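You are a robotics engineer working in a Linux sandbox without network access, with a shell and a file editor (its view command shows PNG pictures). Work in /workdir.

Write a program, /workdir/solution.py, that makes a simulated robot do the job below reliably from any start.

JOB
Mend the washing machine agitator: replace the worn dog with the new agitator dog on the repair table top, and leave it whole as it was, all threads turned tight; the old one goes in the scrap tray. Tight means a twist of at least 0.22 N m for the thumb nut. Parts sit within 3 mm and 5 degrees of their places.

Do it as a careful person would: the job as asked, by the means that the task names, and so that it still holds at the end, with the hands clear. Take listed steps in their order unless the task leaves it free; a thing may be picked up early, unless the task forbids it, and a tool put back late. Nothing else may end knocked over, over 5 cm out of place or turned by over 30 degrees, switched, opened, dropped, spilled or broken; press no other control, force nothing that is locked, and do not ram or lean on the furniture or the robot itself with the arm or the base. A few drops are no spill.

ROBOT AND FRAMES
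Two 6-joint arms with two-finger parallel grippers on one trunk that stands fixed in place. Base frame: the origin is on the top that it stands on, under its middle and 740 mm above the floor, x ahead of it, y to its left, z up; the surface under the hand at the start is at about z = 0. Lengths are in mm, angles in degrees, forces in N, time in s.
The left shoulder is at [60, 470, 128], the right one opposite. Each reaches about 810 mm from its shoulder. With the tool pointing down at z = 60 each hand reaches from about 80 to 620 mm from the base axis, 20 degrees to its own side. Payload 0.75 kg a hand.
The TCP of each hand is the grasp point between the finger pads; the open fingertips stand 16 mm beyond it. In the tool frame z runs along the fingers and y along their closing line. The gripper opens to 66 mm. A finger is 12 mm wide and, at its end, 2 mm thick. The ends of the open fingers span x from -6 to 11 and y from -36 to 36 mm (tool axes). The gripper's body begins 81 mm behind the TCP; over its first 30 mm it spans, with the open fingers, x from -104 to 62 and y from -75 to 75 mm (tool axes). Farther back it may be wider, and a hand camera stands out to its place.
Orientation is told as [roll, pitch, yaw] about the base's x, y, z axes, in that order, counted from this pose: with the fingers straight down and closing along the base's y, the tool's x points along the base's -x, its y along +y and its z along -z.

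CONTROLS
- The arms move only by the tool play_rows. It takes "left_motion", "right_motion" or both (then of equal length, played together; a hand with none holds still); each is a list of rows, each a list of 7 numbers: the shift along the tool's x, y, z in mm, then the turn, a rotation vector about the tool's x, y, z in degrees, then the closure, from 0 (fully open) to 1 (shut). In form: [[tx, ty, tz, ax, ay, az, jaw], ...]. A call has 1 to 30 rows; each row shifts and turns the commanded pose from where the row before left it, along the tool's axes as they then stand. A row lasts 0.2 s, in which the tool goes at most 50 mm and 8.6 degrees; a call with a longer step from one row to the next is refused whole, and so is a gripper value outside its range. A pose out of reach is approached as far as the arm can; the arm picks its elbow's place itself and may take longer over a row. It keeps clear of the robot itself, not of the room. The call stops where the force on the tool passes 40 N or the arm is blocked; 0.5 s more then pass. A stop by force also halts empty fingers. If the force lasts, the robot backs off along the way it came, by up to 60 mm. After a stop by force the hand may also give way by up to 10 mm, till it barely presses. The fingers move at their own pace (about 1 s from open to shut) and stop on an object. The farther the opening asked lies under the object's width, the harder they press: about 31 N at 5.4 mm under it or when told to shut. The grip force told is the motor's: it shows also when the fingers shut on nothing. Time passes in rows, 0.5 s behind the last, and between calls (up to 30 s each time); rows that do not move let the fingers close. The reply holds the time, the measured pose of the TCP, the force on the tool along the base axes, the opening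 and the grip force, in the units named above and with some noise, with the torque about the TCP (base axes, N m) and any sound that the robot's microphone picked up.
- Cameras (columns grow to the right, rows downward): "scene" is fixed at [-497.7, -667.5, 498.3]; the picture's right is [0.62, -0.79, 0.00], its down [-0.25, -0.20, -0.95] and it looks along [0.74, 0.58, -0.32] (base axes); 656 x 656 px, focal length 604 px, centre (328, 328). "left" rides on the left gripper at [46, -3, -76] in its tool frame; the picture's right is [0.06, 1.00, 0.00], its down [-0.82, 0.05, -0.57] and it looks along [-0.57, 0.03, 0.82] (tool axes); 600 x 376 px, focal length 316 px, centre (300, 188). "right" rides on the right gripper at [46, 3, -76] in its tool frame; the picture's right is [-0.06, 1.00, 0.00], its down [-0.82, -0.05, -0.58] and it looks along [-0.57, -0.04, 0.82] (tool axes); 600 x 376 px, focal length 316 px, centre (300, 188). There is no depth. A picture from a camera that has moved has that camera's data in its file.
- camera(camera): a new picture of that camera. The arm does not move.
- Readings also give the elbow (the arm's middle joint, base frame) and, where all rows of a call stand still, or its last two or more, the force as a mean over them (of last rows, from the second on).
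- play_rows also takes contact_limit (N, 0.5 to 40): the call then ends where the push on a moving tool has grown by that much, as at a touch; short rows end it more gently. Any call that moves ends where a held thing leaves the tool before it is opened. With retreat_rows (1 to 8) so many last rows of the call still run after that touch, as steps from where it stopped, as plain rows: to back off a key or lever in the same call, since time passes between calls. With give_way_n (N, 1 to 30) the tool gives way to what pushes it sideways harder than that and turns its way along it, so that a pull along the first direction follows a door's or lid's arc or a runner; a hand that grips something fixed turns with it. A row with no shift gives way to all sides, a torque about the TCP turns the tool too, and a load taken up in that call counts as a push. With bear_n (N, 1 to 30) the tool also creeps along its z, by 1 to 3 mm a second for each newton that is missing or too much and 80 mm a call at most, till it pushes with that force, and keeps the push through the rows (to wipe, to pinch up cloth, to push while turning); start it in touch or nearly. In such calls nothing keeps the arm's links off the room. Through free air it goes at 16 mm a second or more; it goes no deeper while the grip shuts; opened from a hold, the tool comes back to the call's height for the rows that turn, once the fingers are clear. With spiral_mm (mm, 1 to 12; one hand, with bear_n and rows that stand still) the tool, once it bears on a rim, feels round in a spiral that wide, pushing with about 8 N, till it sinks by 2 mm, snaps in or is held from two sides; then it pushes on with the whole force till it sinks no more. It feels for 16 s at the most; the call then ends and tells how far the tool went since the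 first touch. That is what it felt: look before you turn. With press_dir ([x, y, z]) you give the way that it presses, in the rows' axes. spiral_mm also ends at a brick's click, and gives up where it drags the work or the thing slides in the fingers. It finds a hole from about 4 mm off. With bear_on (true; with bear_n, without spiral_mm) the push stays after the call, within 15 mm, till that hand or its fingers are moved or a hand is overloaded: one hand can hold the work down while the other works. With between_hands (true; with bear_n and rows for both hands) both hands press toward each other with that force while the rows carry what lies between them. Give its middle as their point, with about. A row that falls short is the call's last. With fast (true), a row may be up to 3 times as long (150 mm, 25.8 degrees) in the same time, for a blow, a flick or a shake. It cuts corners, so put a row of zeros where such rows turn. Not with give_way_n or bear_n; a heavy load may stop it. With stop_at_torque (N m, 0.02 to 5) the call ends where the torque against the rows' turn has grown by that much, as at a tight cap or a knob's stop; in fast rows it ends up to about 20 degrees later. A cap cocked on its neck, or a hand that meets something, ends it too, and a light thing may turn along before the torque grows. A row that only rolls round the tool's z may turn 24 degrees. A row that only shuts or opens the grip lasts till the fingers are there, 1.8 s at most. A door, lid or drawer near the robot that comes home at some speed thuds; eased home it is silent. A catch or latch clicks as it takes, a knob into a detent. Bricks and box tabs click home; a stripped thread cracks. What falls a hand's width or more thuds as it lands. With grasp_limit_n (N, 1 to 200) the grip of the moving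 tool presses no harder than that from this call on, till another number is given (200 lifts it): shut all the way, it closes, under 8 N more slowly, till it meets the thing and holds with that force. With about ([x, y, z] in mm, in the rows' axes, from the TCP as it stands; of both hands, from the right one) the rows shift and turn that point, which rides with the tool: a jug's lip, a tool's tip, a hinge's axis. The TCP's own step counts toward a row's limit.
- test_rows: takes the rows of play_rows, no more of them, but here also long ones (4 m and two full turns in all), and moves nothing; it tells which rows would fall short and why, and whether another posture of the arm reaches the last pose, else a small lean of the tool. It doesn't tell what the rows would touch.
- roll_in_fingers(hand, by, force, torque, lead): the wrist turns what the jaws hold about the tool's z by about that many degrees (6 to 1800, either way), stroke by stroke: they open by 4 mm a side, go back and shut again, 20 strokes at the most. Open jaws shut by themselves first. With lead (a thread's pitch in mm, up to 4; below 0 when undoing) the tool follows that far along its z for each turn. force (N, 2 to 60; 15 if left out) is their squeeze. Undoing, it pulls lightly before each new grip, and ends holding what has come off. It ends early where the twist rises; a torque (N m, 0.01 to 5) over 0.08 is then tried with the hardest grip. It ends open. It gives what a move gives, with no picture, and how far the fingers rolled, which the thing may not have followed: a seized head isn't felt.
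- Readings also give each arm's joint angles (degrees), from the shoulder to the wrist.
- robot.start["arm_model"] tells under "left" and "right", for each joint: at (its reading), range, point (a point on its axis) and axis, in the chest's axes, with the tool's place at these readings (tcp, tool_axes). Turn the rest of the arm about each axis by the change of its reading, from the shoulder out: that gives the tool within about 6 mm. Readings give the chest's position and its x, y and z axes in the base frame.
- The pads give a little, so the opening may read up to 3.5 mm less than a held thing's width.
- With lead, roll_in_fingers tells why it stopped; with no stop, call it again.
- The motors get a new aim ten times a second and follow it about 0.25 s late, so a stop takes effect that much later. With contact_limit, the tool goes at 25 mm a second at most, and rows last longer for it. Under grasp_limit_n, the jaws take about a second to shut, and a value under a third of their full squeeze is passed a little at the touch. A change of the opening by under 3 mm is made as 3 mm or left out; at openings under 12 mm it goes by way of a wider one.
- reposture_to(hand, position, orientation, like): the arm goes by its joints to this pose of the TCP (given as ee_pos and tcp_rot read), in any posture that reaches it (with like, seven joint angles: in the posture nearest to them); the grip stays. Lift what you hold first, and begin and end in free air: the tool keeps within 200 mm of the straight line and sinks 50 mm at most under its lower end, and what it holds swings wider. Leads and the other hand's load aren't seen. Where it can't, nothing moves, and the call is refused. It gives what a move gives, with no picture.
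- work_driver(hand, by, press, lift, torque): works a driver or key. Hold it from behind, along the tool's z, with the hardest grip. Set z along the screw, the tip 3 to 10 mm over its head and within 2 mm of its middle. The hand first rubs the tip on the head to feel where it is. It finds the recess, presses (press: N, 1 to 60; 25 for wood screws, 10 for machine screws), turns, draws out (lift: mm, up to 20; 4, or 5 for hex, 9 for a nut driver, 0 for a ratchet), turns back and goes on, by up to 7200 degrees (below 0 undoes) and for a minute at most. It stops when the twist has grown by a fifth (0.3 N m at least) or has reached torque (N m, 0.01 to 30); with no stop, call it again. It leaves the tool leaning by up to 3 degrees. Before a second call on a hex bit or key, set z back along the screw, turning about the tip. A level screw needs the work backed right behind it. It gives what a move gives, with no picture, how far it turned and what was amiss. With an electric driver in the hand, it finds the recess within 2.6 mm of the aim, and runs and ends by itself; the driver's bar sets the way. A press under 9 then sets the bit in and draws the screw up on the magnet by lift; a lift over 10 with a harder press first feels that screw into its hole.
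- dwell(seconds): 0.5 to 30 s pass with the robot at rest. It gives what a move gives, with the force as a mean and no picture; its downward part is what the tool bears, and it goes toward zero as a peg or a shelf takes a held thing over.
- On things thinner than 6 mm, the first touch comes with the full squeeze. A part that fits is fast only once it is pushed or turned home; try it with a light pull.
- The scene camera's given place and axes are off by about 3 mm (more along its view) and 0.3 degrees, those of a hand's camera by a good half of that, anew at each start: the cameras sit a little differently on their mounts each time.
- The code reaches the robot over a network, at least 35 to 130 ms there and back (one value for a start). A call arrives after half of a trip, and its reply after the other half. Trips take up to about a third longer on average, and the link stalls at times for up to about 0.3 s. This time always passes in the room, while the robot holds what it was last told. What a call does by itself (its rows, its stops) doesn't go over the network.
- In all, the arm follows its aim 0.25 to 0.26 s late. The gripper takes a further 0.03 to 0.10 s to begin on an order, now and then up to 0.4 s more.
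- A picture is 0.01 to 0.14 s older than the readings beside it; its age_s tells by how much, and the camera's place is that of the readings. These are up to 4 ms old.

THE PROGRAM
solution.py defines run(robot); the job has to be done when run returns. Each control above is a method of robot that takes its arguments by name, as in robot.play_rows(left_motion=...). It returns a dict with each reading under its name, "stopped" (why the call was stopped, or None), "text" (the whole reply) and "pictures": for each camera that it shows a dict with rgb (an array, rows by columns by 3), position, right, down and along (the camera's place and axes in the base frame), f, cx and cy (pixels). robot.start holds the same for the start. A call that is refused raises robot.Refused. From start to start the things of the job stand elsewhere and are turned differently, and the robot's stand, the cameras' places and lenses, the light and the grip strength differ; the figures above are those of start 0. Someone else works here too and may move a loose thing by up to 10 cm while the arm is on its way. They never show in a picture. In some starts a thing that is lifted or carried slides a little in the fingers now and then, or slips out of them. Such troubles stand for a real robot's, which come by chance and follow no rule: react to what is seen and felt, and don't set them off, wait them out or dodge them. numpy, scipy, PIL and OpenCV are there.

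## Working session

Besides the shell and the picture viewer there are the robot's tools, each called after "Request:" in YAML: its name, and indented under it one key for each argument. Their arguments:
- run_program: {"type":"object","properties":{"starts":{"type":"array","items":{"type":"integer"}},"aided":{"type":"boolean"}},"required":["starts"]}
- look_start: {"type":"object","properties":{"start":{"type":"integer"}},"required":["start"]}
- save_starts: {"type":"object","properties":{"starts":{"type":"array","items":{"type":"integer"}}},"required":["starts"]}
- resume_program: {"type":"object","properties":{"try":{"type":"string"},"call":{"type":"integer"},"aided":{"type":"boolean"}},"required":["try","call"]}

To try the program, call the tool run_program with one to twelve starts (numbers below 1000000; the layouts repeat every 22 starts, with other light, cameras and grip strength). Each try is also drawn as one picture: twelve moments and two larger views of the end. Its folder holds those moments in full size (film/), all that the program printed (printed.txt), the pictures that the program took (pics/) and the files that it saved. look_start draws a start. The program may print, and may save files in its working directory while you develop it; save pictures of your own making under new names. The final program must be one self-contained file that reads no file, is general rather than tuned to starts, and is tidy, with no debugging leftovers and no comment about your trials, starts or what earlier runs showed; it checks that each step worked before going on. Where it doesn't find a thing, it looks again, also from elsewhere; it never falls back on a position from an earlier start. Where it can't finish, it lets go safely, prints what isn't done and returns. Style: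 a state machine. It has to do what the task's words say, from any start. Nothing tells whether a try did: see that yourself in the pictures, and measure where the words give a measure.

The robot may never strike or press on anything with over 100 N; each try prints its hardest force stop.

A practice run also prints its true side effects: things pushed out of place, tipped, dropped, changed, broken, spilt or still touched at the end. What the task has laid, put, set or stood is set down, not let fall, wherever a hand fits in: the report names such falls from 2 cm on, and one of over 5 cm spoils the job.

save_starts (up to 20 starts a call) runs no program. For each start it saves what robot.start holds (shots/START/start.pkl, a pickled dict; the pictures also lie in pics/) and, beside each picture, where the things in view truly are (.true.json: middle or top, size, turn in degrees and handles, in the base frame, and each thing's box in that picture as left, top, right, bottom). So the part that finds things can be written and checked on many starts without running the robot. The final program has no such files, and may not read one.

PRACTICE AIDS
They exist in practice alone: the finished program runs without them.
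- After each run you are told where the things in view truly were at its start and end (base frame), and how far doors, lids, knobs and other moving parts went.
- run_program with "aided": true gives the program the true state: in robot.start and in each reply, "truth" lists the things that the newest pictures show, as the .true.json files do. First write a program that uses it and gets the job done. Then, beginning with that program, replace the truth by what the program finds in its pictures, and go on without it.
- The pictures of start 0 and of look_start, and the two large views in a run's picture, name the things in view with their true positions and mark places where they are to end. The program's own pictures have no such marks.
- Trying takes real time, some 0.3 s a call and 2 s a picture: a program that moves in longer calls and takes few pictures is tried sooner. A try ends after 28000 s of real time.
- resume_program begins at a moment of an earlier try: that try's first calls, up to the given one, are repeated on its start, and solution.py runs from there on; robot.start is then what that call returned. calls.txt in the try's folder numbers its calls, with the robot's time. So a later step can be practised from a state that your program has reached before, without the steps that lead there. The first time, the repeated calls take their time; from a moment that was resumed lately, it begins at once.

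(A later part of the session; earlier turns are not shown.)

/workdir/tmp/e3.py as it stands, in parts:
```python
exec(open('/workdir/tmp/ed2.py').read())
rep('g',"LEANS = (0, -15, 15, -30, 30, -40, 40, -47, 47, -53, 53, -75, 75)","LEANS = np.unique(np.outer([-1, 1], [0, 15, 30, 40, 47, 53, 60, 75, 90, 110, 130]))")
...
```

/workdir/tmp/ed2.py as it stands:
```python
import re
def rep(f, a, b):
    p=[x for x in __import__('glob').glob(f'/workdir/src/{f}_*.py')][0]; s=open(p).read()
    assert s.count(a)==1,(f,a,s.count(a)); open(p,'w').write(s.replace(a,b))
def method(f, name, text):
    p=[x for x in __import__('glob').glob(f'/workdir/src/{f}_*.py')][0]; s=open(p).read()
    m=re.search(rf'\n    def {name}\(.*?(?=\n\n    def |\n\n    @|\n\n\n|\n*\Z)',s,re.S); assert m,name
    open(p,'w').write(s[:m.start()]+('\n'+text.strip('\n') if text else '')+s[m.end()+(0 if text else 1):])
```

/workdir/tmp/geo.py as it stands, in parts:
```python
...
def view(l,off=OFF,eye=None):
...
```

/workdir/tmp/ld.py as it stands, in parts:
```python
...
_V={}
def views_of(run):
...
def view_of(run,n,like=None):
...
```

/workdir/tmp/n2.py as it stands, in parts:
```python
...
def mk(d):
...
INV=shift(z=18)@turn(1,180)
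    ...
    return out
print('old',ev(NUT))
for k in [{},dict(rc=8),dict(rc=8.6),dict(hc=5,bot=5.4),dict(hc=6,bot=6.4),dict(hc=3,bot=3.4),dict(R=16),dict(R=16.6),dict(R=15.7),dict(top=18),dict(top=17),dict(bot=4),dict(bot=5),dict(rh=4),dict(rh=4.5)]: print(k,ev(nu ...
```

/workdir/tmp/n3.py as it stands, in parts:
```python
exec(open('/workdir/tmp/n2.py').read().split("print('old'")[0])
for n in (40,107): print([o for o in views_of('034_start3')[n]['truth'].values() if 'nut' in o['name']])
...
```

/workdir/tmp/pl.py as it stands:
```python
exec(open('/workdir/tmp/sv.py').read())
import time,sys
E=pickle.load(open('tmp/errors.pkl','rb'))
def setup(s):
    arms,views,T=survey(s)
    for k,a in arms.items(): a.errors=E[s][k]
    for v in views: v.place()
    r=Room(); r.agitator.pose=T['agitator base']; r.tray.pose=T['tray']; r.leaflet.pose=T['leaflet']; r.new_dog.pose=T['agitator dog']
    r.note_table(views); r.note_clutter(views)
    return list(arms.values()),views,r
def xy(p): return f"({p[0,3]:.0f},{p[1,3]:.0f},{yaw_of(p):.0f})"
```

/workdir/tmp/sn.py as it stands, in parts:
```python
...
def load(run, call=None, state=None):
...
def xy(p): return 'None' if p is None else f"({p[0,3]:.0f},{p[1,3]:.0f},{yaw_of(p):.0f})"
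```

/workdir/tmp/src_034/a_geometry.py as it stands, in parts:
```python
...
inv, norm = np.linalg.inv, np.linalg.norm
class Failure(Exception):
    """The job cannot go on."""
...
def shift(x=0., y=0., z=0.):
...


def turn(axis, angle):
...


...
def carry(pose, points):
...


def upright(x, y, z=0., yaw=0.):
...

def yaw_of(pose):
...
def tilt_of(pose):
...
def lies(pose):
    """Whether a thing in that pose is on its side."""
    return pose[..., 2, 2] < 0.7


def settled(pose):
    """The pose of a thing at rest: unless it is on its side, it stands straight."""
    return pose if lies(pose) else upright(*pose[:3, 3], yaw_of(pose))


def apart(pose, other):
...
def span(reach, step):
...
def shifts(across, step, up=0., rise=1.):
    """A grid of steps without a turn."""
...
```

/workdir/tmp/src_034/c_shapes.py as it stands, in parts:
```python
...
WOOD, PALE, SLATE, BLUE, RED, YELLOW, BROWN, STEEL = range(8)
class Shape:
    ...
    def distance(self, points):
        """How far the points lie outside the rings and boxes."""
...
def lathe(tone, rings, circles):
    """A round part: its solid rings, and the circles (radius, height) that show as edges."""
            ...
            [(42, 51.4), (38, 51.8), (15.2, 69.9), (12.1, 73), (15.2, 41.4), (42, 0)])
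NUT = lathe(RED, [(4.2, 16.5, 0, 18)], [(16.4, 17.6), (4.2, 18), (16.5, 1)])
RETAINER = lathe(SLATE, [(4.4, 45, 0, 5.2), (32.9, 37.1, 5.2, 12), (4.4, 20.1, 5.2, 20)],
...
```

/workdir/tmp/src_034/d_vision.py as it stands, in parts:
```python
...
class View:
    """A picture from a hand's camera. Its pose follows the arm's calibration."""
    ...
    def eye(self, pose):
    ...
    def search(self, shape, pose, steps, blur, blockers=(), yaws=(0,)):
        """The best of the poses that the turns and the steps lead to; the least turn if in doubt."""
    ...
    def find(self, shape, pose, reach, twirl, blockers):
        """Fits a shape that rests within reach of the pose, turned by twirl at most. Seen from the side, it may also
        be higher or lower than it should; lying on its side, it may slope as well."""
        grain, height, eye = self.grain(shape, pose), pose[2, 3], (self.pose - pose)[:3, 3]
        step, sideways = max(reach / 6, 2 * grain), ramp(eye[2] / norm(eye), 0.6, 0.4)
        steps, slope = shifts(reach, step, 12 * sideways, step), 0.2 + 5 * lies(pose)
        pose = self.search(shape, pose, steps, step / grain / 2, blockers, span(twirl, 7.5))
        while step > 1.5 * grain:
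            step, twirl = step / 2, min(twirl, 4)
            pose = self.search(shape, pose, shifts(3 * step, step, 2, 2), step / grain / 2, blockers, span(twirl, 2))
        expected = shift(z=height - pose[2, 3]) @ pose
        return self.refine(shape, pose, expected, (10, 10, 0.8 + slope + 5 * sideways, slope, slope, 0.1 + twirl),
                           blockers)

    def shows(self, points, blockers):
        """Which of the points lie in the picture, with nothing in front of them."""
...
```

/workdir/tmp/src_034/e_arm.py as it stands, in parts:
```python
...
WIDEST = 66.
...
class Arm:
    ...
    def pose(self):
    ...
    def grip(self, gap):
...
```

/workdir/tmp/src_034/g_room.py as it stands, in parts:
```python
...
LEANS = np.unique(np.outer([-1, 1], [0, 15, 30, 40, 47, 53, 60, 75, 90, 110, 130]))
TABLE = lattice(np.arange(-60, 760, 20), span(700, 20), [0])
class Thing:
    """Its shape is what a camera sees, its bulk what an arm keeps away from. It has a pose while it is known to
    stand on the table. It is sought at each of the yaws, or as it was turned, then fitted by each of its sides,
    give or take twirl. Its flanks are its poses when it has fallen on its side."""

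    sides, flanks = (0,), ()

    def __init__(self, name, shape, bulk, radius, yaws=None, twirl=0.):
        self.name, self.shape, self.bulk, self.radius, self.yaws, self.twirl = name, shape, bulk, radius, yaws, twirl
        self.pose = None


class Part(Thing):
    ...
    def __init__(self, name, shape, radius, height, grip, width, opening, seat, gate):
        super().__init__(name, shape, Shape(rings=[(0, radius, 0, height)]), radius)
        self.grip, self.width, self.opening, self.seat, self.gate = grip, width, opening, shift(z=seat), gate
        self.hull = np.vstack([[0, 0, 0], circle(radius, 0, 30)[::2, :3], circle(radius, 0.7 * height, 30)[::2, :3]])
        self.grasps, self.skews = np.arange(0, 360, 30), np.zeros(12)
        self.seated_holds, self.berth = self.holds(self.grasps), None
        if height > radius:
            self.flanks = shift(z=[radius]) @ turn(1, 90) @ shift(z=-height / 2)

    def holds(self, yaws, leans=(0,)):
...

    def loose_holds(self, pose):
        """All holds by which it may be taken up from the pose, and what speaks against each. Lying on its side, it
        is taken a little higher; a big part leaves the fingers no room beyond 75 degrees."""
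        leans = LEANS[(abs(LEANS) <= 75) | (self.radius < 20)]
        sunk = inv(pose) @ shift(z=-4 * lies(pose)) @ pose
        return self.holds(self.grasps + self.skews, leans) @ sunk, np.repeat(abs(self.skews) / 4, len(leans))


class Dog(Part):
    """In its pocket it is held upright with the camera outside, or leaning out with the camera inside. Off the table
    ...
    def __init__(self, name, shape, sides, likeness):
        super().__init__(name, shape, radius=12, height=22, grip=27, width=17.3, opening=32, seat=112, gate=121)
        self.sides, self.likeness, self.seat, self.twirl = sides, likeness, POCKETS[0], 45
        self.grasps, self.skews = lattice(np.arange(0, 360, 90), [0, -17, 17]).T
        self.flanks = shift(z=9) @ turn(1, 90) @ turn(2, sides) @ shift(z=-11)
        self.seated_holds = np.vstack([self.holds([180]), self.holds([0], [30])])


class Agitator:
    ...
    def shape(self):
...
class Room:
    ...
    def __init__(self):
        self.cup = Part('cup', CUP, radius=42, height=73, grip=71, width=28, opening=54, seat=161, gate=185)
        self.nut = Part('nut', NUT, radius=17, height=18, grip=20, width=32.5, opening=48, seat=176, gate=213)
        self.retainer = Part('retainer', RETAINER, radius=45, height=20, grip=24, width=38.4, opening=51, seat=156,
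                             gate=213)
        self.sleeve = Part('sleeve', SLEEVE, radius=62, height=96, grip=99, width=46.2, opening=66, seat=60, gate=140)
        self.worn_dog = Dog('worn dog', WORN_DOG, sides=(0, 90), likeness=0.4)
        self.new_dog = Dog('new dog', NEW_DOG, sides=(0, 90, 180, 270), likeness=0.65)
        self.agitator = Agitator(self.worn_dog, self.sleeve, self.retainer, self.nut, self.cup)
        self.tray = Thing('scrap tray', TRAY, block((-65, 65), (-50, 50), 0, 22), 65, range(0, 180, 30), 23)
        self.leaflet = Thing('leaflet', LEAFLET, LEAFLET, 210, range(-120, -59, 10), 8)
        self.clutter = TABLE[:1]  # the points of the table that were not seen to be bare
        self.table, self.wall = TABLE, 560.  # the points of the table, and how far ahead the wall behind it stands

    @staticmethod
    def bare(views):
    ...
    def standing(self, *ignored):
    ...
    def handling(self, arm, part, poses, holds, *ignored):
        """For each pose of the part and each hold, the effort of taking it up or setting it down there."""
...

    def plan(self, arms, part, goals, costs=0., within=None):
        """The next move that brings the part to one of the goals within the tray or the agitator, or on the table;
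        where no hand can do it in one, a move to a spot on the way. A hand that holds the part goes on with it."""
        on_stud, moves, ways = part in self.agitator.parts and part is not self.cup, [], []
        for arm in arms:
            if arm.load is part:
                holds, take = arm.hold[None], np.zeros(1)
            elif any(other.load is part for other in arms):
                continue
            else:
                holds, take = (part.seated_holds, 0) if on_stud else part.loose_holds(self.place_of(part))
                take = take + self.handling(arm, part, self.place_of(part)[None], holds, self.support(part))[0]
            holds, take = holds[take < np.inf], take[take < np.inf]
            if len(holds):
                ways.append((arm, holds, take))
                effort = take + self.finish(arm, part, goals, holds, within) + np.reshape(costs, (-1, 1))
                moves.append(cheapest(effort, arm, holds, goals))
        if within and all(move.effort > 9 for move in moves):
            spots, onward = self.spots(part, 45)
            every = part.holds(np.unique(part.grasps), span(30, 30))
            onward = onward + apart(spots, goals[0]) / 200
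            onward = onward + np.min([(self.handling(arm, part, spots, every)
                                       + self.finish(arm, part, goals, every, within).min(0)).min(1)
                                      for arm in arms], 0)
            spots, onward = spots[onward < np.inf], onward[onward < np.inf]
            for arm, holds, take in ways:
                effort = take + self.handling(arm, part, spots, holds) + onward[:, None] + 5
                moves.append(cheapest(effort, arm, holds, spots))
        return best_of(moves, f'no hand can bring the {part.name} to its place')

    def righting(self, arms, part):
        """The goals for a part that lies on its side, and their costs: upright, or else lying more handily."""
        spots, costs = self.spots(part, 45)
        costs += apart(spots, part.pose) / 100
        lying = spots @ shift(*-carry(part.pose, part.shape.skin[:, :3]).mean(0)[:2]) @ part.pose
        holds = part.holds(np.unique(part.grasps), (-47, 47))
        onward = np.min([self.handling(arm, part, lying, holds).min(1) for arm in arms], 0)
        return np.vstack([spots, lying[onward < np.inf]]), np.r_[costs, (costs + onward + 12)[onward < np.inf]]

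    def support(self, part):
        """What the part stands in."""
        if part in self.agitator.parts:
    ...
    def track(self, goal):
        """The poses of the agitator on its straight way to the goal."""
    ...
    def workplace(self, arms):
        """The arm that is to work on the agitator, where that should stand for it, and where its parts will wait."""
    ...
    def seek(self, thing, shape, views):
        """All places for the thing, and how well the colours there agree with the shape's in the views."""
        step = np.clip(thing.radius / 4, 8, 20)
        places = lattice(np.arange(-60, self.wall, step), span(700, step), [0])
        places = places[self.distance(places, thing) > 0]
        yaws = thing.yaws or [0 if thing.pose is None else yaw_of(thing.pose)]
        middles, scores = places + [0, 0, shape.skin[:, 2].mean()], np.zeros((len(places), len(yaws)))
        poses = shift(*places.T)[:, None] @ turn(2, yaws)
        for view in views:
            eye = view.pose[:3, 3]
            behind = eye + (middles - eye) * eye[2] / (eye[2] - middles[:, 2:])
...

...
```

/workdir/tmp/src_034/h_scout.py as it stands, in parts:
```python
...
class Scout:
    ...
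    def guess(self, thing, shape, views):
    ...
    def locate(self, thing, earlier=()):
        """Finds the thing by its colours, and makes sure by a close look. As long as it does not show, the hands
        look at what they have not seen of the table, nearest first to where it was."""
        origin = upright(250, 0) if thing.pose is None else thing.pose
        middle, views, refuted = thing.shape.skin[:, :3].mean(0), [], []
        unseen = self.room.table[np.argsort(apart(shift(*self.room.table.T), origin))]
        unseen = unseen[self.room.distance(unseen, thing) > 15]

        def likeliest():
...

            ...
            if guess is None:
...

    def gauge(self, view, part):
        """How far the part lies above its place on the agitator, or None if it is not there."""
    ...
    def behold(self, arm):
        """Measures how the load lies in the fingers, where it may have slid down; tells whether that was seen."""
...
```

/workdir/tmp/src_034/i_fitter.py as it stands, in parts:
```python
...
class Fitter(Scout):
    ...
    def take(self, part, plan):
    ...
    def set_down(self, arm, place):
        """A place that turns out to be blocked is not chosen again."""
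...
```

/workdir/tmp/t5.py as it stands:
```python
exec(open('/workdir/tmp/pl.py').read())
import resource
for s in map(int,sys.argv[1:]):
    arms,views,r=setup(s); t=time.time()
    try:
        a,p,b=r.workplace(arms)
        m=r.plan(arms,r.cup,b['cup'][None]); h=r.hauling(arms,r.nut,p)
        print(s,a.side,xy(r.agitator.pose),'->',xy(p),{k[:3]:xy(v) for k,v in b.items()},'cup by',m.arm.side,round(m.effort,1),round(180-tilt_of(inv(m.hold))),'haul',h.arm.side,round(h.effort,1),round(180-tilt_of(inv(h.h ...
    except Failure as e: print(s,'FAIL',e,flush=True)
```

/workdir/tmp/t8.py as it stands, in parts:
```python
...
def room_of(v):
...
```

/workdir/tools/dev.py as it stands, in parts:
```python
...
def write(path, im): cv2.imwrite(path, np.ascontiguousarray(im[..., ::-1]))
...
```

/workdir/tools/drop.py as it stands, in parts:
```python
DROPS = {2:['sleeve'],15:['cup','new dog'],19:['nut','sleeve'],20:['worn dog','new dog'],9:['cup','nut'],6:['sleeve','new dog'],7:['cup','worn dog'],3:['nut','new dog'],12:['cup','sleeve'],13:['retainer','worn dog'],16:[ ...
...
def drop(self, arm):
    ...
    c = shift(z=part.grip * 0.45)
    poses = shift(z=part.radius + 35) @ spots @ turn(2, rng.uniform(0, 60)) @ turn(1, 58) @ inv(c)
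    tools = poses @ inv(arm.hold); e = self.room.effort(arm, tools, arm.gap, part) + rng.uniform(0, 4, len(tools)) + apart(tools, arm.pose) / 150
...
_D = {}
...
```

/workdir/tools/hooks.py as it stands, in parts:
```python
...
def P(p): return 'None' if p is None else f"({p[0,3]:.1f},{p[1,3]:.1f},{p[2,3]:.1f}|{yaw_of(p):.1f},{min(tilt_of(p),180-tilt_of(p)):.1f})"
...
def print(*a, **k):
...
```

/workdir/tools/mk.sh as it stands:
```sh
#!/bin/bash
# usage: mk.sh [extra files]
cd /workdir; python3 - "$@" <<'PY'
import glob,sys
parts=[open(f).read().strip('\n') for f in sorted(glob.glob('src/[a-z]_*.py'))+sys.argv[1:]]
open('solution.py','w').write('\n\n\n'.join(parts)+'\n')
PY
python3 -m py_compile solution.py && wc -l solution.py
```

```bash
cd /workdir && cat > tmp/n4.py <<'E'
__name__='x'; exec(open('/workdir/tmp/t8.py').read())
def nut(R=16.7,H=18,hc=3.3,rc=8.8,rh=4.1): return lathe(RED,[(rh,R,hc,H),(rh,rc,0,hc)],[(R,H),(rh,H),(R,hc),(rc,0),(rc,hc),(rh,0)])
M={'old':NUT,'new':nut(),'new2':nut(16.5,17.7,3),'new3':nut(16.5,18,2.8)}; res=collections.defaultdict(list); hb=collections.defaultdict(list)
for f in sorted(glob.glob('/workdir/runs/033_*/out.txt')):
    run=f.split('/')[-2]; L=open(f).read().split('\n')
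    for k,l in enumerate(L):
        m=re.search(r'gauge +nut -> (\S+) seat (\S+) T\([^,]*,[^,]*,([^|]*)\|.* #(\d+)',l)
        if m:
            v=view_of(run,int(m[4])); S,R,T=room_of(v); A=R.agitator; part=R.nut
            x,y,z,w=map(float,re.search(r'-> True \(([^,]*),([^,]*),([^|]*)\|([^,]*)',L[k-1]).groups()); A.pose=upright(x,y,z,w)
            if part not in A.parts: A.parts.append(part)
            part.seat=shift(z=float(m[2]))
            for n,sh in M.items():
                part.shape=sh; fits=[]; rf=View.refine
                def spy(*a,**k): fits.append(rf(*a,**k)); return fits[-1]
                View.refine=spy; h=S.gauge(v,part); View.refine=rf
                res[n].append((np.nan if h is None else h+float(m[2])-float(m[3]),fits[-1].edges))
        m=re.search(r'behold nut .* #(\d+)',l)
        if m:
            v=view_of(run,int(m[1])); S,R,T=room_of(v); arm=v.arm; arm.look=lambda: v; h0=v.d['hold']
            for n,sh in M.items():
                R.nut.shape=sh; arm.hold=h0; fits=[]; rf=View.refine
                def spy(*a,**k): fits.append(rf(*a,**k)); return fits[-1]
                View.refine=spy; S.behold(arm); View.refine=rf
                hb[n].append((*(arm.hold-h0)[:3,3],fits[-1].edges))
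    _V.clear()
for n in M:
    r=np.array(res[n]); print(n,len(r),'none',np.isnan(r[:,0]).sum(),'bias',np.nanmean(r[:,0]).round(2),'sd',np.nanstd(r[:,0]).round(2),np.nanmin(r[:,0]),np.nanmax(r[:,0]),'e',r[:,1].mean().round(2),r[:,1].min().round(2))
    h=np.array(hb[n]); print('   held',len(h),h.mean(0),h.std(0),h[:,3].min())
E
python3 tmp/n4.py
```

```text
old 185 none 0 bias 1.15 sd 0.67 -0.15000000000000568 3.5 e 0.66 0.48
   held 57 [-0.09 -0.02 -0.08  0.77] [0.69 0.41 0.61 0.04] 0.6590909090909091
new 185 none 0 bias 0.58 sd 0.69 -0.6999999999999886 2.75 e 0.66 0.49
   held 57 [ 0.01 -0.05  0.73  0.74] [0.72 0.42 0.66 0.04] 0.6428571428571429
new2 185 none 0 bias 1.01 sd 0.66 -0.05000000000001137 3.25 e 0.66 0.49
   held 57 [ 0.39 -0.04 -0.29  0.76] [0.65 0.41 0.56 0.04] 0.6309523809523809
new3 185 none 0 bias 0.69 sd 0.66 -0.44999999999998863 3.0 e 0.66 0.45
   held 57 [ 0.21 -0.03  0.16  0.77] [0.65 0.41 0.56 0.04] 0.6436781609195402
```

```bash
cd /workdir && cat > tmp/e1.py <<'E'
exec(open('/workdir/tmp/ed2.py').read())
rep('c',"NUT = lathe(RED, [(4.2, 16.5, 0, 18)], [(16.4, 17.6), (4.2, 18), (16.5, 1)])",
"""NUT = lathe(RED, [(4.1, 16.5, 3, 18), (4.1, 8.8, 0, 3)],
            [(16.5, 17.7), (4.1, 17.8), (16.5, 3), (8.8, 3), (8.8, 0), (4.1, 0)])""")
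E
python3 tmp/e1.py; cat > tmp/n5.py <<'E'
exec(open('/workdir/tmp/n2.py').read().split("print('old'")[0])
S=[(mk(c[4]),c) for c in C if 80<c[2]<100]; SIDE=shift(z=16.7)@turn(1,90)@shift(z=-9)
for nm,X in (('up',U),('inv',I),('side',S)):
    for v,c in X:
        g=upright(*c[3][:2],0,0)
        a,b=(v.find(NUT,g@F,20,0,()) for F in (np.eye(4),INV))
        s=[v.find(NUT,g@turn(2,y)@SIDE,20,23,()) for y in range(0,360,45)]; s.sort(key=lambda f:-f.merit)
        print(nm,c[0][4:],c[1],f'up {a.edges:.2f} {a.colour:.2f} inv {b.edges:.2f} {b.colour:.2f} side',' '.join(f'{f.edges:.2f}/{f.colour:.2f}/{yaw_of(f.pose):.0f}' for f in s[:3] if f.pose is not None), [round(o['yaw']) for o in views_of(c[0])[c[1]]['truth'].values() if 'nut' in o['name']] if nm=='side' else '')
E
python3 tmp/n5.py
```

```text
up start0 48 up 0.68 0.98 inv 0.43 0.97 side 0.51/0.77/86 0.42/0.84/-106 0.41/0.84/-106 
up start0 105 up 0.72 0.95 inv 0.38 0.91 side 0.45/1.00/-146 0.46/0.86/96 0.36/1.00/-158 
up start1 103 up 0.61 0.98 inv 0.54 0.95 side 0.50/0.96/148 0.48/1.00/116 0.50/0.78/-58 
up start14 96 up 0.67 0.97 inv 0.39 0.99 side 0.45/1.00/-147 0.42/0.92/101 0.39/1.00/-119 
up start15 97 up 0.59 0.98 inv 0.44 0.94 side 0.40/0.88/35 0.36/0.97/157 0.35/1.00/140 
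up start19 95 up 0.66 0.97 inv 0.57 0.81 side 0.57/0.84/-134 0.51/1.00/120 0.45/0.74/-8 
up start2 94 up 0.63 0.98 inv 0.48 0.92 side 0.35/0.91/2 0.32/0.85/47 0.32/0.82/-171 
up start20 90 up 0.69 0.98 inv 0.40 1.00 side 0.49/0.83/-43 0.43/1.00/-150 0.28/1.00/-148 
up start34 95 up 0.67 0.93 inv 0.51 0.96 side 0.44/0.89/43 0.39/0.78/97 0.36/0.78/103 
up start35 90 up 0.60 0.89 inv 0.49 0.73 side 0.48/0.82/147 0.42/0.83/-164 0.37/1.00/-110 
up start4 108 up 0.59 0.95 inv 0.56 0.87 side 0.55/0.99/122 0.52/0.80/69 0.48/0.84/77 
up start43 96 up 0.75 0.96 inv 0.55 1.00 side 0.47/0.99/37 0.45/0.83/-33 0.42/0.91/135 
up start13 48 up 0.66 0.90 inv 0.49 1.00 side 0.45/1.00/-31 0.46/0.86/78 0.39/0.74/-105 
up start16 101 up 0.79 0.92 inv 0.50 0.98 side 0.44/0.81/127 0.42/0.81/128 0.42/0.81/-120 
up start18 100 up 0.70 0.89 inv 0.61 1.00 side 0.47/1.00/38 0.48/0.85/133 0.44/0.98/-155 
up start2 48 up 0.59 0.98 inv 0.45 0.99 side 0.41/0.89/-101 0.32/0.95/138 0.31/0.96/-19 
up start20 48 up 0.68 0.95 inv 0.31 1.00 side 0.42/0.78/-80 0.41/0.77/146 0.33/1.00/-130 
up start7 105 up 0.72 0.93 inv 0.48 0.92 side 0.39/0.77/131 0.31/0.86/-40 0.29/0.90/-6 
inv start3 47 up 0.72 0.83 inv 0.72 0.73 side 0.57/0.77/156 0.55/0.76/156 0.52/0.82/-90 
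inv start3 107 up 0.69 0.93 inv 0.76 0.99 side 0.49/0.96/-72 0.46/0.97/28 0.47/0.93/-72 
inv start3 108 up 0.64 0.97 inv 0.63 1.00 side 0.47/0.88/85 0.46/0.93/34 0.48/0.78/-23 
inv start3 113 up 0.67 0.83 inv 0.69 0.96 side 0.48/1.00/-71 0.42/1.00/159 0.40/1.00/169 
inv start3 116 up 0.62 0.89 inv 0.75 1.00 side 0.55/0.83/-30 0.48/1.00/46 0.49/0.96/92 
inv start3 117 up 0.69 0.90 inv 0.69 1.00 side 0.45/1.00/-131 0.46/0.91/158 0.43/1.00/100 
inv start3 133 up 0.69 0.86 inv 0.80 1.00 side 0.46/1.00/45 0.43/0.99/98 0.39/1.00/-157 
inv start3 136 up 0.67 0.89 inv 0.77 0.99 side 0.49/0.89/-115 0.46/1.00/-159 0.44/0.98/93 
inv start3 137 up 0.71 0.89 inv 0.70 1.00 side 0.49/0.99/-140 0.44/1.00/101 0.46/0.90/-115 
inv start3 142 up 0.69 0.90 inv 0.72 1.00 side 0.47/0.96/95 0.46/1.00/38 0.44/1.00/-126 
inv start3 145 up 0.64 0.91 inv 0.78 1.00 side 0.47/1.00/39 0.47/0.98/6 0.48/0.90/-131 
inv start3 146 up 0.69 0.86 inv 0.70 0.97 side 0.48/0.97/-160 0.47/0.92/-161 0.45/0.89/-115 
inv start9 117 up 0.55 0.97 inv 0.66 1.00 side 0.57/1.00/92 0.51/1.00/117 0.45/1.00/-162 
inv start9 120 up 0.62 0.95 inv 0.69 1.00 side 0.55/1.00/117 0.52/0.84/52 0.47/1.00/-138 
inv start9 121 up 0.64 0.95 inv 0.69 1.00 side 0.44/0.98/120 0.43/0.99/-160 0.43/0.96/-160 
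inv start9 126 up 0.57 0.95 inv 0.66 1.00 side 0.45/1.00/90 0.44/0.99/-148 0.47/0.86/-22 
inv start9 129 up 0.61 0.97 inv 0.67 1.00 side 0.47/1.00/90 0.47/0.97/62 0.42/1.00/112 
inv start9 130 up 0.65 0.94 inv 0.68 1.00 side 0.48/1.00/-159 0.48/0.99/-158 0.49/0.95/94 
side start9 51 up 0.52 0.40 inv 0.40 0.12 side 0.79/0.86/-33 0.78/0.86/-33 0.61/0.99/147 [59]
side start9 52 up 0.34 0.74 inv 0.35 1.00 side 0.65/0.92/-29 0.60/0.93/-30 0.53/0.97/150 [59]
side start9 53 up 0.37 1.00 inv 0.47 0.98 side 0.56/0.96/-29 0.55/0.96/-32 0.50/0.74/146 [59]
side start9 56 up 0.42 0.68 inv 0.39 1.00 side 0.63/0.87/-88 0.55/0.98/90 0.46/0.99/97 [0]
side start9 57 up 0.35 0.47 inv 0.42 1.00 side 0.62/1.00/-90 0.63/0.93/90 0.50/0.99/84 [0]
side start9 58 up 0.31 0.61 inv 0.39 1.00 side 0.54/1.00/90 0.50/1.00/-97 0.49/0.94/-81 [0]
```

```bash
cd /workdir && cat > tmp/e2.py <<'E'
exec(open('/workdir/tmp/ed2.py').read())
rep('a','"""Whether a thing in that pose is on its side."""','"""Whether a thing in that pose has fallen over."""')
rep('a','unless it is on its side, it stands straight','unless it has fallen over, it stands straight')
rep('d',"0.2 + 5 * lies(pose)","0.2 + lies(pose) * np.ptp(shape.skin[:, 2]) / 20")
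rep('d',"        steps, slope = shifts(reach, step, 12 * sideways, step), 0.2 + lies(pose) * np.ptp(shape.skin[:, 2]) / 20\n        pose = self.search(shape, pose, steps, step / grain / 2, blockers, span(twirl, 7.5))",
"        steps, slope = shifts(reach, step, 12 * sideways, step), 0.2 + lies(pose) * np.ptp(shape.skin[:, 2]) / 20\n        pose = self.search(shape, pose, steps, step / grain / 2, blockers, span(twirl, 7.5))")
rep('d',"lying on its side, it may slope as well","fallen over, it may slope as well")
rep('g',"Its flanks are its poses when it has fallen on its side.","Its flanks are its poses when it has fallen over, first on its side.")
rep('g',"""        if height > radius:
            self.flanks = shift(z=[radius]) @ turn(1, 90) @ shift(z=-height / 2)
""","""        self.flanks = ([shift(z=radius) @ turn(1, 90) @ shift(z=-height / 2)] * (height > radius)
                       + [shift(z=height) @ turn(1, 180)] * (radius < 20))
""")
method('g','loose_holds','''
    def loose_holds(self, pose):
        """All holds by which it may be taken up from the pose, and what speaks against each. Fallen over, it is taken
        high enough to spare the table; a big part leaves the fingers no room beyond 75 degrees."""
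        leans = LEANS[(abs(LEANS) <= 75) | (self.radius < 20)]
        holds = self.holds(self.grasps + self.skews, leans)
        lack = (13 - (pose @ inv(holds) @ shift(z=9))[:, 2, 3]).clip(0) * lies(pose)
        return holds @ inv(pose) @ shift(z=-lack) @ pose, np.repeat(abs(self.skews) / 4, len(leans))
''')
rep('g',"self.flanks = shift(z=9) @ turn(1, 90) @ turn(2, sides) @ shift(z=-11)","self.flanks[:1] = shift(z=9) @ turn(1, 90) @ turn(2, sides) @ shift(z=-11)")
method('g','righting','''
    def righting(self, arms, part):
        """The goals for a part that has fallen over, and their costs: upright, or else handily on its side."""
        spots, costs = self.spots(part, 45)
        costs += apart(spots, part.pose) / 100
        holds = part.holds([0, 180], (-47, 47))
        onward = costs + 12 + np.min([self.handling(arm, part, spots @ part.flanks[0], holds).min(1) for arm in arms], 0)
        best, rolls = np.argsort(onward)[:200], turn(2, np.unique(part.grasps))
        lying = (spots[best, None] @ part.flanks[0] @ rolls).reshape(-1, 4, 4)
        return np.vstack([spots, lying]), np.r_[costs, np.repeat(onward[best], len(rolls))]
''')
rep('g',"""        self.table, self.wall = TABLE, 560.  # the points of the table, and how far ahead the wall behind it stands
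""","""        self.table, self.wall = TABLE, 560.  # the points of the table, and how far ahead the wall behind it stands
        self.workplace = None  # where the agitator is to be slid
""")
rep('g',"""    def plan(self, arms, part, goals""",'''    def parking(self, part):
        """The goals for a part that is to wait, and their costs: near its berth, and not in another's."""
        spots, cramped = self.spots(part)
        costs = cramped / 4 + 40 * self.in_the_way(part, spots)
        for other in (self.cup, self.nut, self.retainer, self.sleeve):
            gap = apart(spots, other.berth)
            costs += gap / 20 if other is part else 5 * (gap < part.radius + other.radius + 16)
        return spots, costs

    def in_the_way(self, part, poses):
        """Whether the agitator would meet the part on its way to the workplace."""
        gaps = apart(poses[..., None, :, :], self.track(self.workplace)).min(-1)
        return gaps < self.agitator.radius + part.radius + 16

    def plan(self, arms, part, goals''')
rep('g',"""        places = places[self.distance(places, thing) > 0]
""","""        places = places[(self.distance(places, thing) > 0) & (cKDTree(self.table).query(places)[0] < 50)]
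""")
E
grep -n "workplace" src/*.py tools/*.py tmp/t5.py tmp/sn.py; grep -n "berth" src/*.py
```

```text
src/g_room.py:253:    def workplace(self, arms):
src/j_job.py:27:        self.worker = self.home = self.workplace = None
src/j_job.py:101:        self.worker, self.workplace, berths = room.workplace(self.arms)
src/j_job.py:113:        self.slide(nut, self.workplace)
tools/hooks.py:71:wrap(Room, 'workplace', lambda s, r, *a: f"{r[0].side} {P(r[1])} " + ' '.join(k + P(v) for k, v in r[2].items()))
tools/hooks.py:88:             home=job.home, workplace=job.workplace, wall=job.room.wall, table=job.room.table, start={k: {a: b for a, b in v.items() if a != 'rgb'} for k, v in _S['start'].items()})
tools/hooks.py:98:    job.worker, job.home, job.workplace, job.state = A.get(d['worker']), d['home'], d['workplace'], State[d['state']]; job.room.wall, job.room.table = d['wall'], d['table']
tmp/t5.py:6:        a,p,b=r.workplace(arms)
src/g_room.py:32:        self.seated_holds, self.berth = self.holds(self.grasps), None
src/g_room.py:278:                    carrying, berths = self.rehearse(arms, arm, pose)
src/g_room.py:279:                    plans.append((effort + 6 * ramp(room[1:].min(), 60, 10) ** 2 + carrying / 3, arm, pose, berths))
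src/g_room.py:285:        """The effort of all the carrying if the agitator stood at the pose, and the parts' berths. The biggest part
src/g_room.py:288:        room, effort, berths = copy.deepcopy(self), 0., {}
src/g_room.py:300:            part.pose, berths[part.name], effort = move.goal, move.goal, effort + move.effort
src/g_room.py:303:        return effort + room.plan(arms, room.new_dog, pose @ POCKETS, 0, room.agitator).effort, berths
src/i_fitter.py:88:        """Sets the load down on a free spot near its berth, or else near the hand."""
src/i_fitter.py:91:        costs = cramped / 4 + apart(spots, arm.pose if part.berth is None else part.berth) / 20
src/j_job.py:101:        self.worker, self.workplace, berths = room.workplace(self.arms)
src/j_job.py:103:            part.berth = berths.get(part.name)
src/j_job.py:108:            self.put_aside(self.take(part, lambda: self.room.plan(self.arms, part, part.berth[None])))
```

```bash
cd /workdir && python3 - <<'E'
s=open('tmp/e2.py').read()
a=s.index('rep(\'g\',"""        self.table, self.wall = TABLE, 560.'); b=s.index('rep(\'g\',"""        places = places[self.distance(places, thing) > 0]')
s=s[:a]+r"""
rep('g','''        self.table, self.wall = TABLE, 560.  # the points of the table, and how far ahead the wall behind it stands
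''','''        self.table, self.wall = TABLE, 560.  # the points of the table, and how far ahead the wall behind it stands
        self.lane = None  # the poses through which the agitator is slid
''')
rep('g','''    def plan(self, arms, part, goals''','''    def parking(self, part, near, count=None):
        \"\"\"So many of the best spots for the part to wait on, and their costs.\"\"\"
        spots, cramped = self.spots(part)
        costs = cramped / 4 + apart(spots, near) / 20 + 40 * self.in_lane(part, spots)
        best = np.argsort(costs)[:count]
        return spots[best], costs[best]

    def in_lane(self, part, poses):
        \"\"\"Whether the agitator would meet the part there; only the cup is off while it is slid.\"\"\"
        gaps = apart(poses[..., None, :, :], self.lane).min(-1) - self.agitator.radius - part.radius
        return (gaps < 25) & (part is self.cup)

    def plan(self, arms, part, goals''')
rep('g','''"\""The arm that is to work on the agitator, where that should stand for it, and where its parts will wait."\""''','''"\""The arm that is to work on the agitator, and where that should stand for it. The parts get their berths."\""''')
rep('g','''        return min(plans, key=lambda plan: plan[0])[1:]
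''','''        _, arm, pose, berths = min(plans, key=lambda plan: plan[0])
        self.lane = self.track(pose)
        for part in self.agitator.parts:
            part.berth = berths.get(part.name)
        return arm, pose
''')
rep('g','''        track = self.track(pose)
        for part in (room.sleeve, room.retainer, room.nut, room.cup):
            room.agitator.pose = track[0 if part is room.cup else -1]''','''        room.lane = self.track(pose)
        for part in (room.sleeve, room.retainer, room.nut, room.cup):
            room.agitator.pose = room.lane[0 if part is room.cup else -1]''')
rep('g','''costs[apart(spots[:, None], track).min(1) < room.agitator.radius + part.radius + 25] = np.inf''','''costs[room.in_lane(part, spots)] = np.inf''')
rep('j','''        self.worker, self.workplace, berths = room.workplace(self.arms)
        for part in self.agitator.parts:
            part.berth = berths.get(part.name)
''','''        self.worker, self.workplace = room.workplace(self.arms)
''')
method('j','take_off','''
    def take_off(self, part):
        room = self.room
        if part in self.agitator.parts or room.in_lane(part, part.pose):
            self.put_aside(self.take(part, lambda: room.plan(self.arms, part, *room.parking(part, part.berth, 400))))
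''')
method('i','put_aside','''
    def put_aside(self, arm):
        \"\"\"Sets the load down on a free spot near its berth, or else near the hand.\"\"\"
        part = arm.load
        parking = self.room.parking(part, arm.pose if part.berth is None else part.berth)
        self.set_down(arm, self.room.plan([arm], part, *parking).goal)
''')
method('i','stand_up','''
    def stand_up(self, part):
        \"\"\"A part that has fallen over is taken with the hand leaning one way, and set down leaning the other.\"\"\"
        for _ in range(5):
            if not lies(part.pose):
                return
            plan = functools.partial(self.room.plan, self.arms, part, *self.room.righting(self.arms, part))
            self.set_down(self.take(part, plan), plan().goal)
            self.locate(part)
        raise Failure(f'the {part.name} does not stand up')
''')
rep('i','''        if arm.load:
            self.put_aside(arm)''','''        if arm.load:
            self.put_aside(arm)
        arm.grip(WIDEST)''')
rep('j','''                thing = trouble.thing if isinstance(trouble, Lost) else self.agitator
                if self.worker and thing not in self.doubtful:
                    self.doubtful.append(thing)
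''','''                missed = trouble.thing if isinstance(trouble, Lost) else self.agitator
                for thing in (*(arm.load for arm in self.arms), missed):
                    if self.worker and thing and thing not in self.doubtful:
                        self.doubtful.append(thing)
''')
rep('h','''            fits = [fit] + [view.find(thing.shape, upright(*guess[:2, 3], 0, yaw) @ flank, reach, 23, blockers)
                            for flank in flanks for yaw in range(0, 360, 45)]
            fit = max(fits, key=lambda fit: fit.merit + 0.1 * (fit is fits[0]))
''','''            for flank, yaw in itertools.product(flanks, range(0, 360, 45)):
                fallen = view.find(thing.shape, upright(*guess[:2, 3], 0, yaw) @ flank, reach, 23, blockers)
                if (fallen.edges > 0.52 and fallen.merit > fit.merit + 0.02 * (fit in fits)
                        and view.shows(carry(fallen.pose, thing.shape.skin[:, :3]), blockers).mean() > 0.6):
                    fit = fallen
''')
"""+s[b:]
open('tmp/e2.py','w').write(s)
E
python3 tmp/e2.py && sed -n '/def sight/,/return fit.good/p' src/h_scout.py; awk 'length>120{print FILENAME": "FNR}' src/*.py
```

```text
    def sight(self, view, thing, guess, reach, turned=True, flanks=()):
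        """Takes the thing's pose from the view; tells whether the view showed it within reach of the guess, or lying
        there on one of the flanks."""
        blockers, twirl = self.room.blockers(view, thing), max(thing.twirl, 15 * lies(guess))
        sides, twirl = (thing.sides, twirl) if turned else ([0], min(twirl, 4))
        fits = [view.find(thing.shape, guess @ turn(2, side), reach, twirl, blockers) for side in sides]
        fit = max(fits, key=lambda fit: fit.merit + 0.08 * (fit is fits[0]))
        if fit.edges < 0.75:
            for flank, yaw in itertools.product(flanks, range(0, 360, 45)):
                fallen = view.find(thing.shape, upright(*guess[:2, 3], 0, yaw) @ flank, reach, 23, blockers)
                if (fallen.edges > 0.52 and fallen.merit > fit.merit + 0.02 * (fit in fits)
                        and view.shows(carry(fallen.pose, thing.shape.skin[:, :3]), blockers).mean() > 0.6):
                    fit = fallen
        if fit.good:
            thing.pose = settled(fit.pose)
        return fit.good
src/g_room.py: 232
```

```bash
cd /workdir && cat > tmp/e3.py <<'E'
exec(open('/workdir/tmp/ed2.py').read())
method('h','sight','''
    def sight(self, view, thing, guess, reach, turned=True, flanks=()):
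        """Takes the thing's pose from the view; tells whether the view showed it within reach of the guess, or plainly
        lying there on one of the flanks."""
        blockers, twirl = self.room.blockers(view, thing), max(thing.twirl, 15 * lies(guess))
        sides, twirl = (thing.sides, twirl) if turned else ([0], min(twirl, 4))
        fits = [view.find(thing.shape, guess @ turn(2, side), reach, twirl, blockers) for side in sides]
        fit = max(fits, key=lambda fit: fit.merit + 0.08 * (fit is fits[0]))
        if fit.edges < 0.75:
            fallen = (view.find(thing.shape, upright(*guess[:2, 3], 0, yaw) @ flank, reach, 23, blockers)
                      for flank in flanks for yaw in range(0, 360, 45))
            fits = [fit] + [fit for fit in fallen if fit.edges > 0.52
                            and view.shows(carry(fit.pose, thing.shape.skin[:, :3]), blockers).mean() > 0.6]
            fit = max(fits, key=lambda fit: fit.merit + 0.02 * (fit is fits[0]))
        if fit.good:
            thing.pose = settled(fit.pose)
        return fit.good
''')
rep('h','''        origin = upright(250, 0) if thing.pose is None else thing.pose
        middle, views, refuted = thing.shape.skin[:, :3].mean(0), [], []
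''','''        origin = upright(250, 0) if thing.pose is None else thing.pose
        middle, views, refuted = thing.shape.skin[:, :3].mean(0), [], []
        if lies(origin):
            origin = upright(*carry(origin, middle[None])[0, :2])
''')
method('g','righting','''
    def righting(self, arms, part):
        """The goals for a part that has fallen over, and their costs: upright, or else handily on its side."""
        spots, costs = self.spots(part, 45)
        costs += apart(spots, part.pose) / 100
        lying, holds = spots @ part.flanks[0], part.holds([0, 180], (-47, 47))
        onward = costs + 12 + np.min([self.handling(arm, part, lying, holds).min(1) for arm in arms], 0)
        best, rolls = np.argsort(onward)[:200], turn(2, np.unique(part.grasps))
        lying = (lying[best, None] @ rolls).reshape(-1, 4, 4)
        return np.vstack([spots, lying]), np.r_[costs, np.repeat(onward[best], len(rolls))]
''')
E
python3 tmp/e3.py; awk 'length>120{print FILENAME": "FNR}' src/*.py
sed -i "s/home=job.home, workplace=job.workplace,/home=job.home, workplace=job.workplace, lane=job.room.lane,/; s/job.room.wall, job.room.table = d\['wall'\], d\['table'\]/job.room.wall, job.room.table, job.room.lane = d['wall'], d['table'], d['lane']/" tools/hooks.py
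python3 - <<'E'
s=open('/workdir/tools/hooks.py').read()
s=s.replace("""f"{r[0].side} {P(r[1])} " + ' '.join(k + P(v) for k, v in r[2].items()))""","""f"{r[0].side} {P(r[1])} " + ' '.join(p.name + P(p.berth) for p in s.agitator.parts))""")
open('/workdir/tools/hooks.py','w').write(s)
E
cat tmp/t5.py
cat > tmp/h4.py <<'E'
exec(open('/workdir/tmp/sn.py').read())
import sys
rng=np.random.default_rng(int(sys.argv[2]))
for run in sys.argv[1:2]:
  R,arms,d=load(run,None,'NUT_OFF'); print(R.wall,[(t.name,xy(t.pose)) for t in R.standing()])
  for part,fl in ((R.sleeve,0),(R.nut,0),(R.nut,-1),(R.new_dog,0),(R.new_dog,-1)):
    if part in R.agitator.parts: R.agitator.parts.remove(part)
    keep=part.pose; part.pose=None; sp,cr=R.spots(part); sp=sp[apart(sp,R.agitator.pose)<300]; out=[]; t=time.time()
    for k in range(8):
        s=sp[rng.integers(len(sp))]@turn(2,rng.uniform(0,60)); part.pose=s@part.flanks[fl]; o=xy(s)
        try:
            for it in range(4):
                m=R.plan(arms,part,*R.righting(arms,part)); o+=f'>{m.arm.side[0]}{m.effort:.0f}{"L" if lies(m.goal) else "U"}{180-tilt_of(part.pose@inv(m.hold)):.0f}'; part.pose=m.goal
                if not lies(m.goal): break
        except Failure: o+='X'
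        out.append(o)
    part.pose=keep; print(part.name,fl,*out,f'{(time.time()-t)/8:.1f}s',flush=True)
E
(python3 tmp/h4.py 033_start19 0 > tmp/o1.txt 2>&1 &  python3 tmp/h4.py 033_start1 1 > tmp/o2.txt 2>&1; wait); cat tmp/o1.txt tmp/o2.txt; nproc
```

```text
exec(open('/workdir/tmp/pl.py').read())
import resource
for s in map(int,sys.argv[1:]):
    arms,views,r=setup(s); t=time.time()
    try:
        a,p,b=r.workplace(arms)
        m=r.plan(arms,r.cup,b['cup'][None]); h=r.hauling(arms,r.nut,p)
        print(s,a.side,xy(r.agitator.pose),'->',xy(p),{k[:3]:xy(v) for k,v in b.items()},'cup by',m.arm.side,round(m.effort,1),round(180-tilt_of(inv(m.hold))),'haul',h.arm.side,round(h.effort,1),round(180-tilt_of(inv(h.hold))),f'{time.time()-t:.0f}s',resource.getrusage(0).ru_maxrss//1024,flush=True)
    except Failure as e: print(s,'FAIL',e,flush=True)
650.0 [('agitator', '(240,-154,-0)'), ('scrap tray', '(160,281,61)'), ('leaflet', '(489,-335,-103)'), ('cup', '(416,-23,-120)'), ('new dog', '(210,-341,7)')]
sleeve 0 (315,100,16)>l7U43 (265,75,62)>l8U43 (40,-200,169)X (40,-275,-65)>r10U33 (240,75,104)>l8U30 (265,-425,-27)>r17U15 (240,125,-71)>l9U15 (340,125,0)>l8U15 0.9s
nut 0 (165,-25,-58)X (340,25,44)X (340,-25,52)X (90,-175,-88)X (65,-250,25)X (115,75,122)X (40,-325,-20)X (65,-75,-81)X 0.1s
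nut -1 (115,-225,23)X (265,-350,-60)>r34L50>r14U43 (315,125,-19)>l33L50>l14U43 (490,-50,-141)X (340,-50,23)X (290,-325,128)>r34L50>r14U43 (240,100,92)>l33L50>l14U43 (290,100,79)>l33L50>l14U43 0.4s
new dog 0 (190,0,-127)>l27L0>l13U43 (215,0,116)>l23L0>l13U43 (240,-375,94)>r20L0>r14U43 (165,0,-161)>l27L20>l13U43 (315,-400,-40)>r22L0>r14U43 (265,-400,-37)>r20L0>r14U43 (165,-375,-166)>r28L20>r13U43 (365,50,37)>l15U50 0.8s
new dog -1 (40,-100,-70)X (65,-200,-73)X (140,75,113)>l39L50>l13U43 (115,-50,-56)>l42L50>l13U43 (290,-300,69)>r40L50>r13U43 (165,-325,87)>r39L50>r13U43 (365,50,-46)>l38L50>l13U43 (340,-350,63)>r38L50>r13U43 0.5s
630.0 [('agitator', '(204,219,-0)'), ('scrap tray', '(250,483,118)'), ('leaflet', '(410,-128,-75)'), ('cup', '(517,473,60)'), ('new dog', '(54,-68,-150)')]
sleeve 0 (415,225,-3)>l12U15 (415,300,69)>l10U15 (465,275,-161)>l8U30 (490,225,-35)X (365,375,25)>l11U15 (465,275,-27)>l15U33 (165,-25,45)>r12U15 (140,0,-148)X 0.2s
nut 0 (415,425,167)>l19L15>l14U50 (190,25,138)>r22L0>r14U43 (90,0,8)>r16U50 (290,100,144)X (465,150,136)>l23L30>l14U43 (115,75,-15)>r18U50 (65,50,29)>l35L37>r17U43 (165,25,179)>r25L20>r14U43 0.4s
nut -1 (415,150,163)>l33L50>l14U43 (490,150,-88)>l33L50>l14U43 (465,225,-50)>l32L50>l14U43 (165,0,-2)>r35L50>r14U43 (240,-25,67)X (340,125,-143)>l34L50>l14U43 (290,100,-83)X (415,250,-65)>l32L50>l14U43 0.4s
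new dog 0 (240,-50,-88)>r14U43 (40,225,-32)X (190,425,158)>l40L26>l14U43 (65,50,-9)>r16U43 (115,75,-164)>l29L20>l13U43 (365,100,-70)X (340,400,-89)>l14U43 (315,375,45)>l17U43 0.4s
new dog -1 (40,300,169)X (90,25,-19)>r41L50>r13U43 (415,125,-49)>l38L50>l13U43 (415,250,-72)>l37L50>l13U43 (190,375,-175)X (115,-25,171)>r40L50>r13U43 (365,425,-7)>l38L50>l13U43 (440,250,-92)>l37L50>l13U43 0.5s
2
```

```bash
cd /workdir && python3 - <<'E'
s=open('tools/drop.py').read()
a=s.index('DROPS'); b=s.index('\n',a)
s=s[:a]+"DROPS = {2:{'sleeve':85},15:{'cup':85,'new dog':58},19:{'nut':58,'sleeve':58},20:{'worn dog':58,'new dog':58},9:{'cup':58,'nut':58},6:{'sleeve':58,'new dog':58},7:{'cup':85},3:{'nut':58,'new dog':58},12:{'cup':58,'sleeve':58},13:{'retainer':58,'worn dog':58},16:{'sleeve':85},1:{'nut':80}}"+s[b:]
s=s.replace("turn(1, 58)","turn(1, DROPS[_D['start']][part.name])")
open('tools/drop.py','w').write(s)
s=open('tmp/t5.py').read()
s=s.replace("a,p,b=r.workplace(arms)","a,p=r.workplace(arms); b={q.name:q.berth for q in r.agitator.parts if q.berth is not None}").replace("r.plan(arms,r.cup,b['cup'][None])","r.plan(arms,r.cup,*r.parking(r.cup,b['cup'],400))").replace("'cup by',m.arm.side,","'cup by',m.arm.side,xy(m.goal),")
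open('tmp/t5.py','w').write(s)
E
python3 tmp/t5.py 0 1 2 3 && tools/mk.sh tools/hooks.py tools/drop.py
```

```text
0 right (199,-99,-104) -> (259,-179,-104) {'sle': '(290,-425,-120)', 'ret': '(265,-600,180)', 'nut': '(390,-600,180)', 'cup': '(190,-350,-120)'} cup by right (190,-350,-120) 1.7 0 haul right 0.8 10 11s 377
1 left (142,231,-90) -> (202,221,-90) {'sle': '(440,250,-60)', 'ret': '(440,425,-60)', 'nut': '(390,550,-0)', 'cup': '(515,575,60)'} cup by left (515,575,60) 1.7 15 haul left 0.7 10 7s 397
2 right (86,-255,-90) -> (176,-255,-90) {'sle': '(415,-200,-120)', 'ret': '(290,-50,-120)', 'nut': '(190,-600,180)', 'cup': '(440,-50,60)'} cup by right (440,-50,180) 2.6 15 haul right 1.3 20 4s 397
3 left (103,222,-113) -> (203,212,-113) {'sle': '(440,250,-60)', 'ret': '(390,425,-60)', 'nut': '(240,400,-0)', 'cup': '(415,550,-120)'} cup by left (415,550,-120) 2.6 15 haul left 1.3 20 7s 397
1947 solution.py
```

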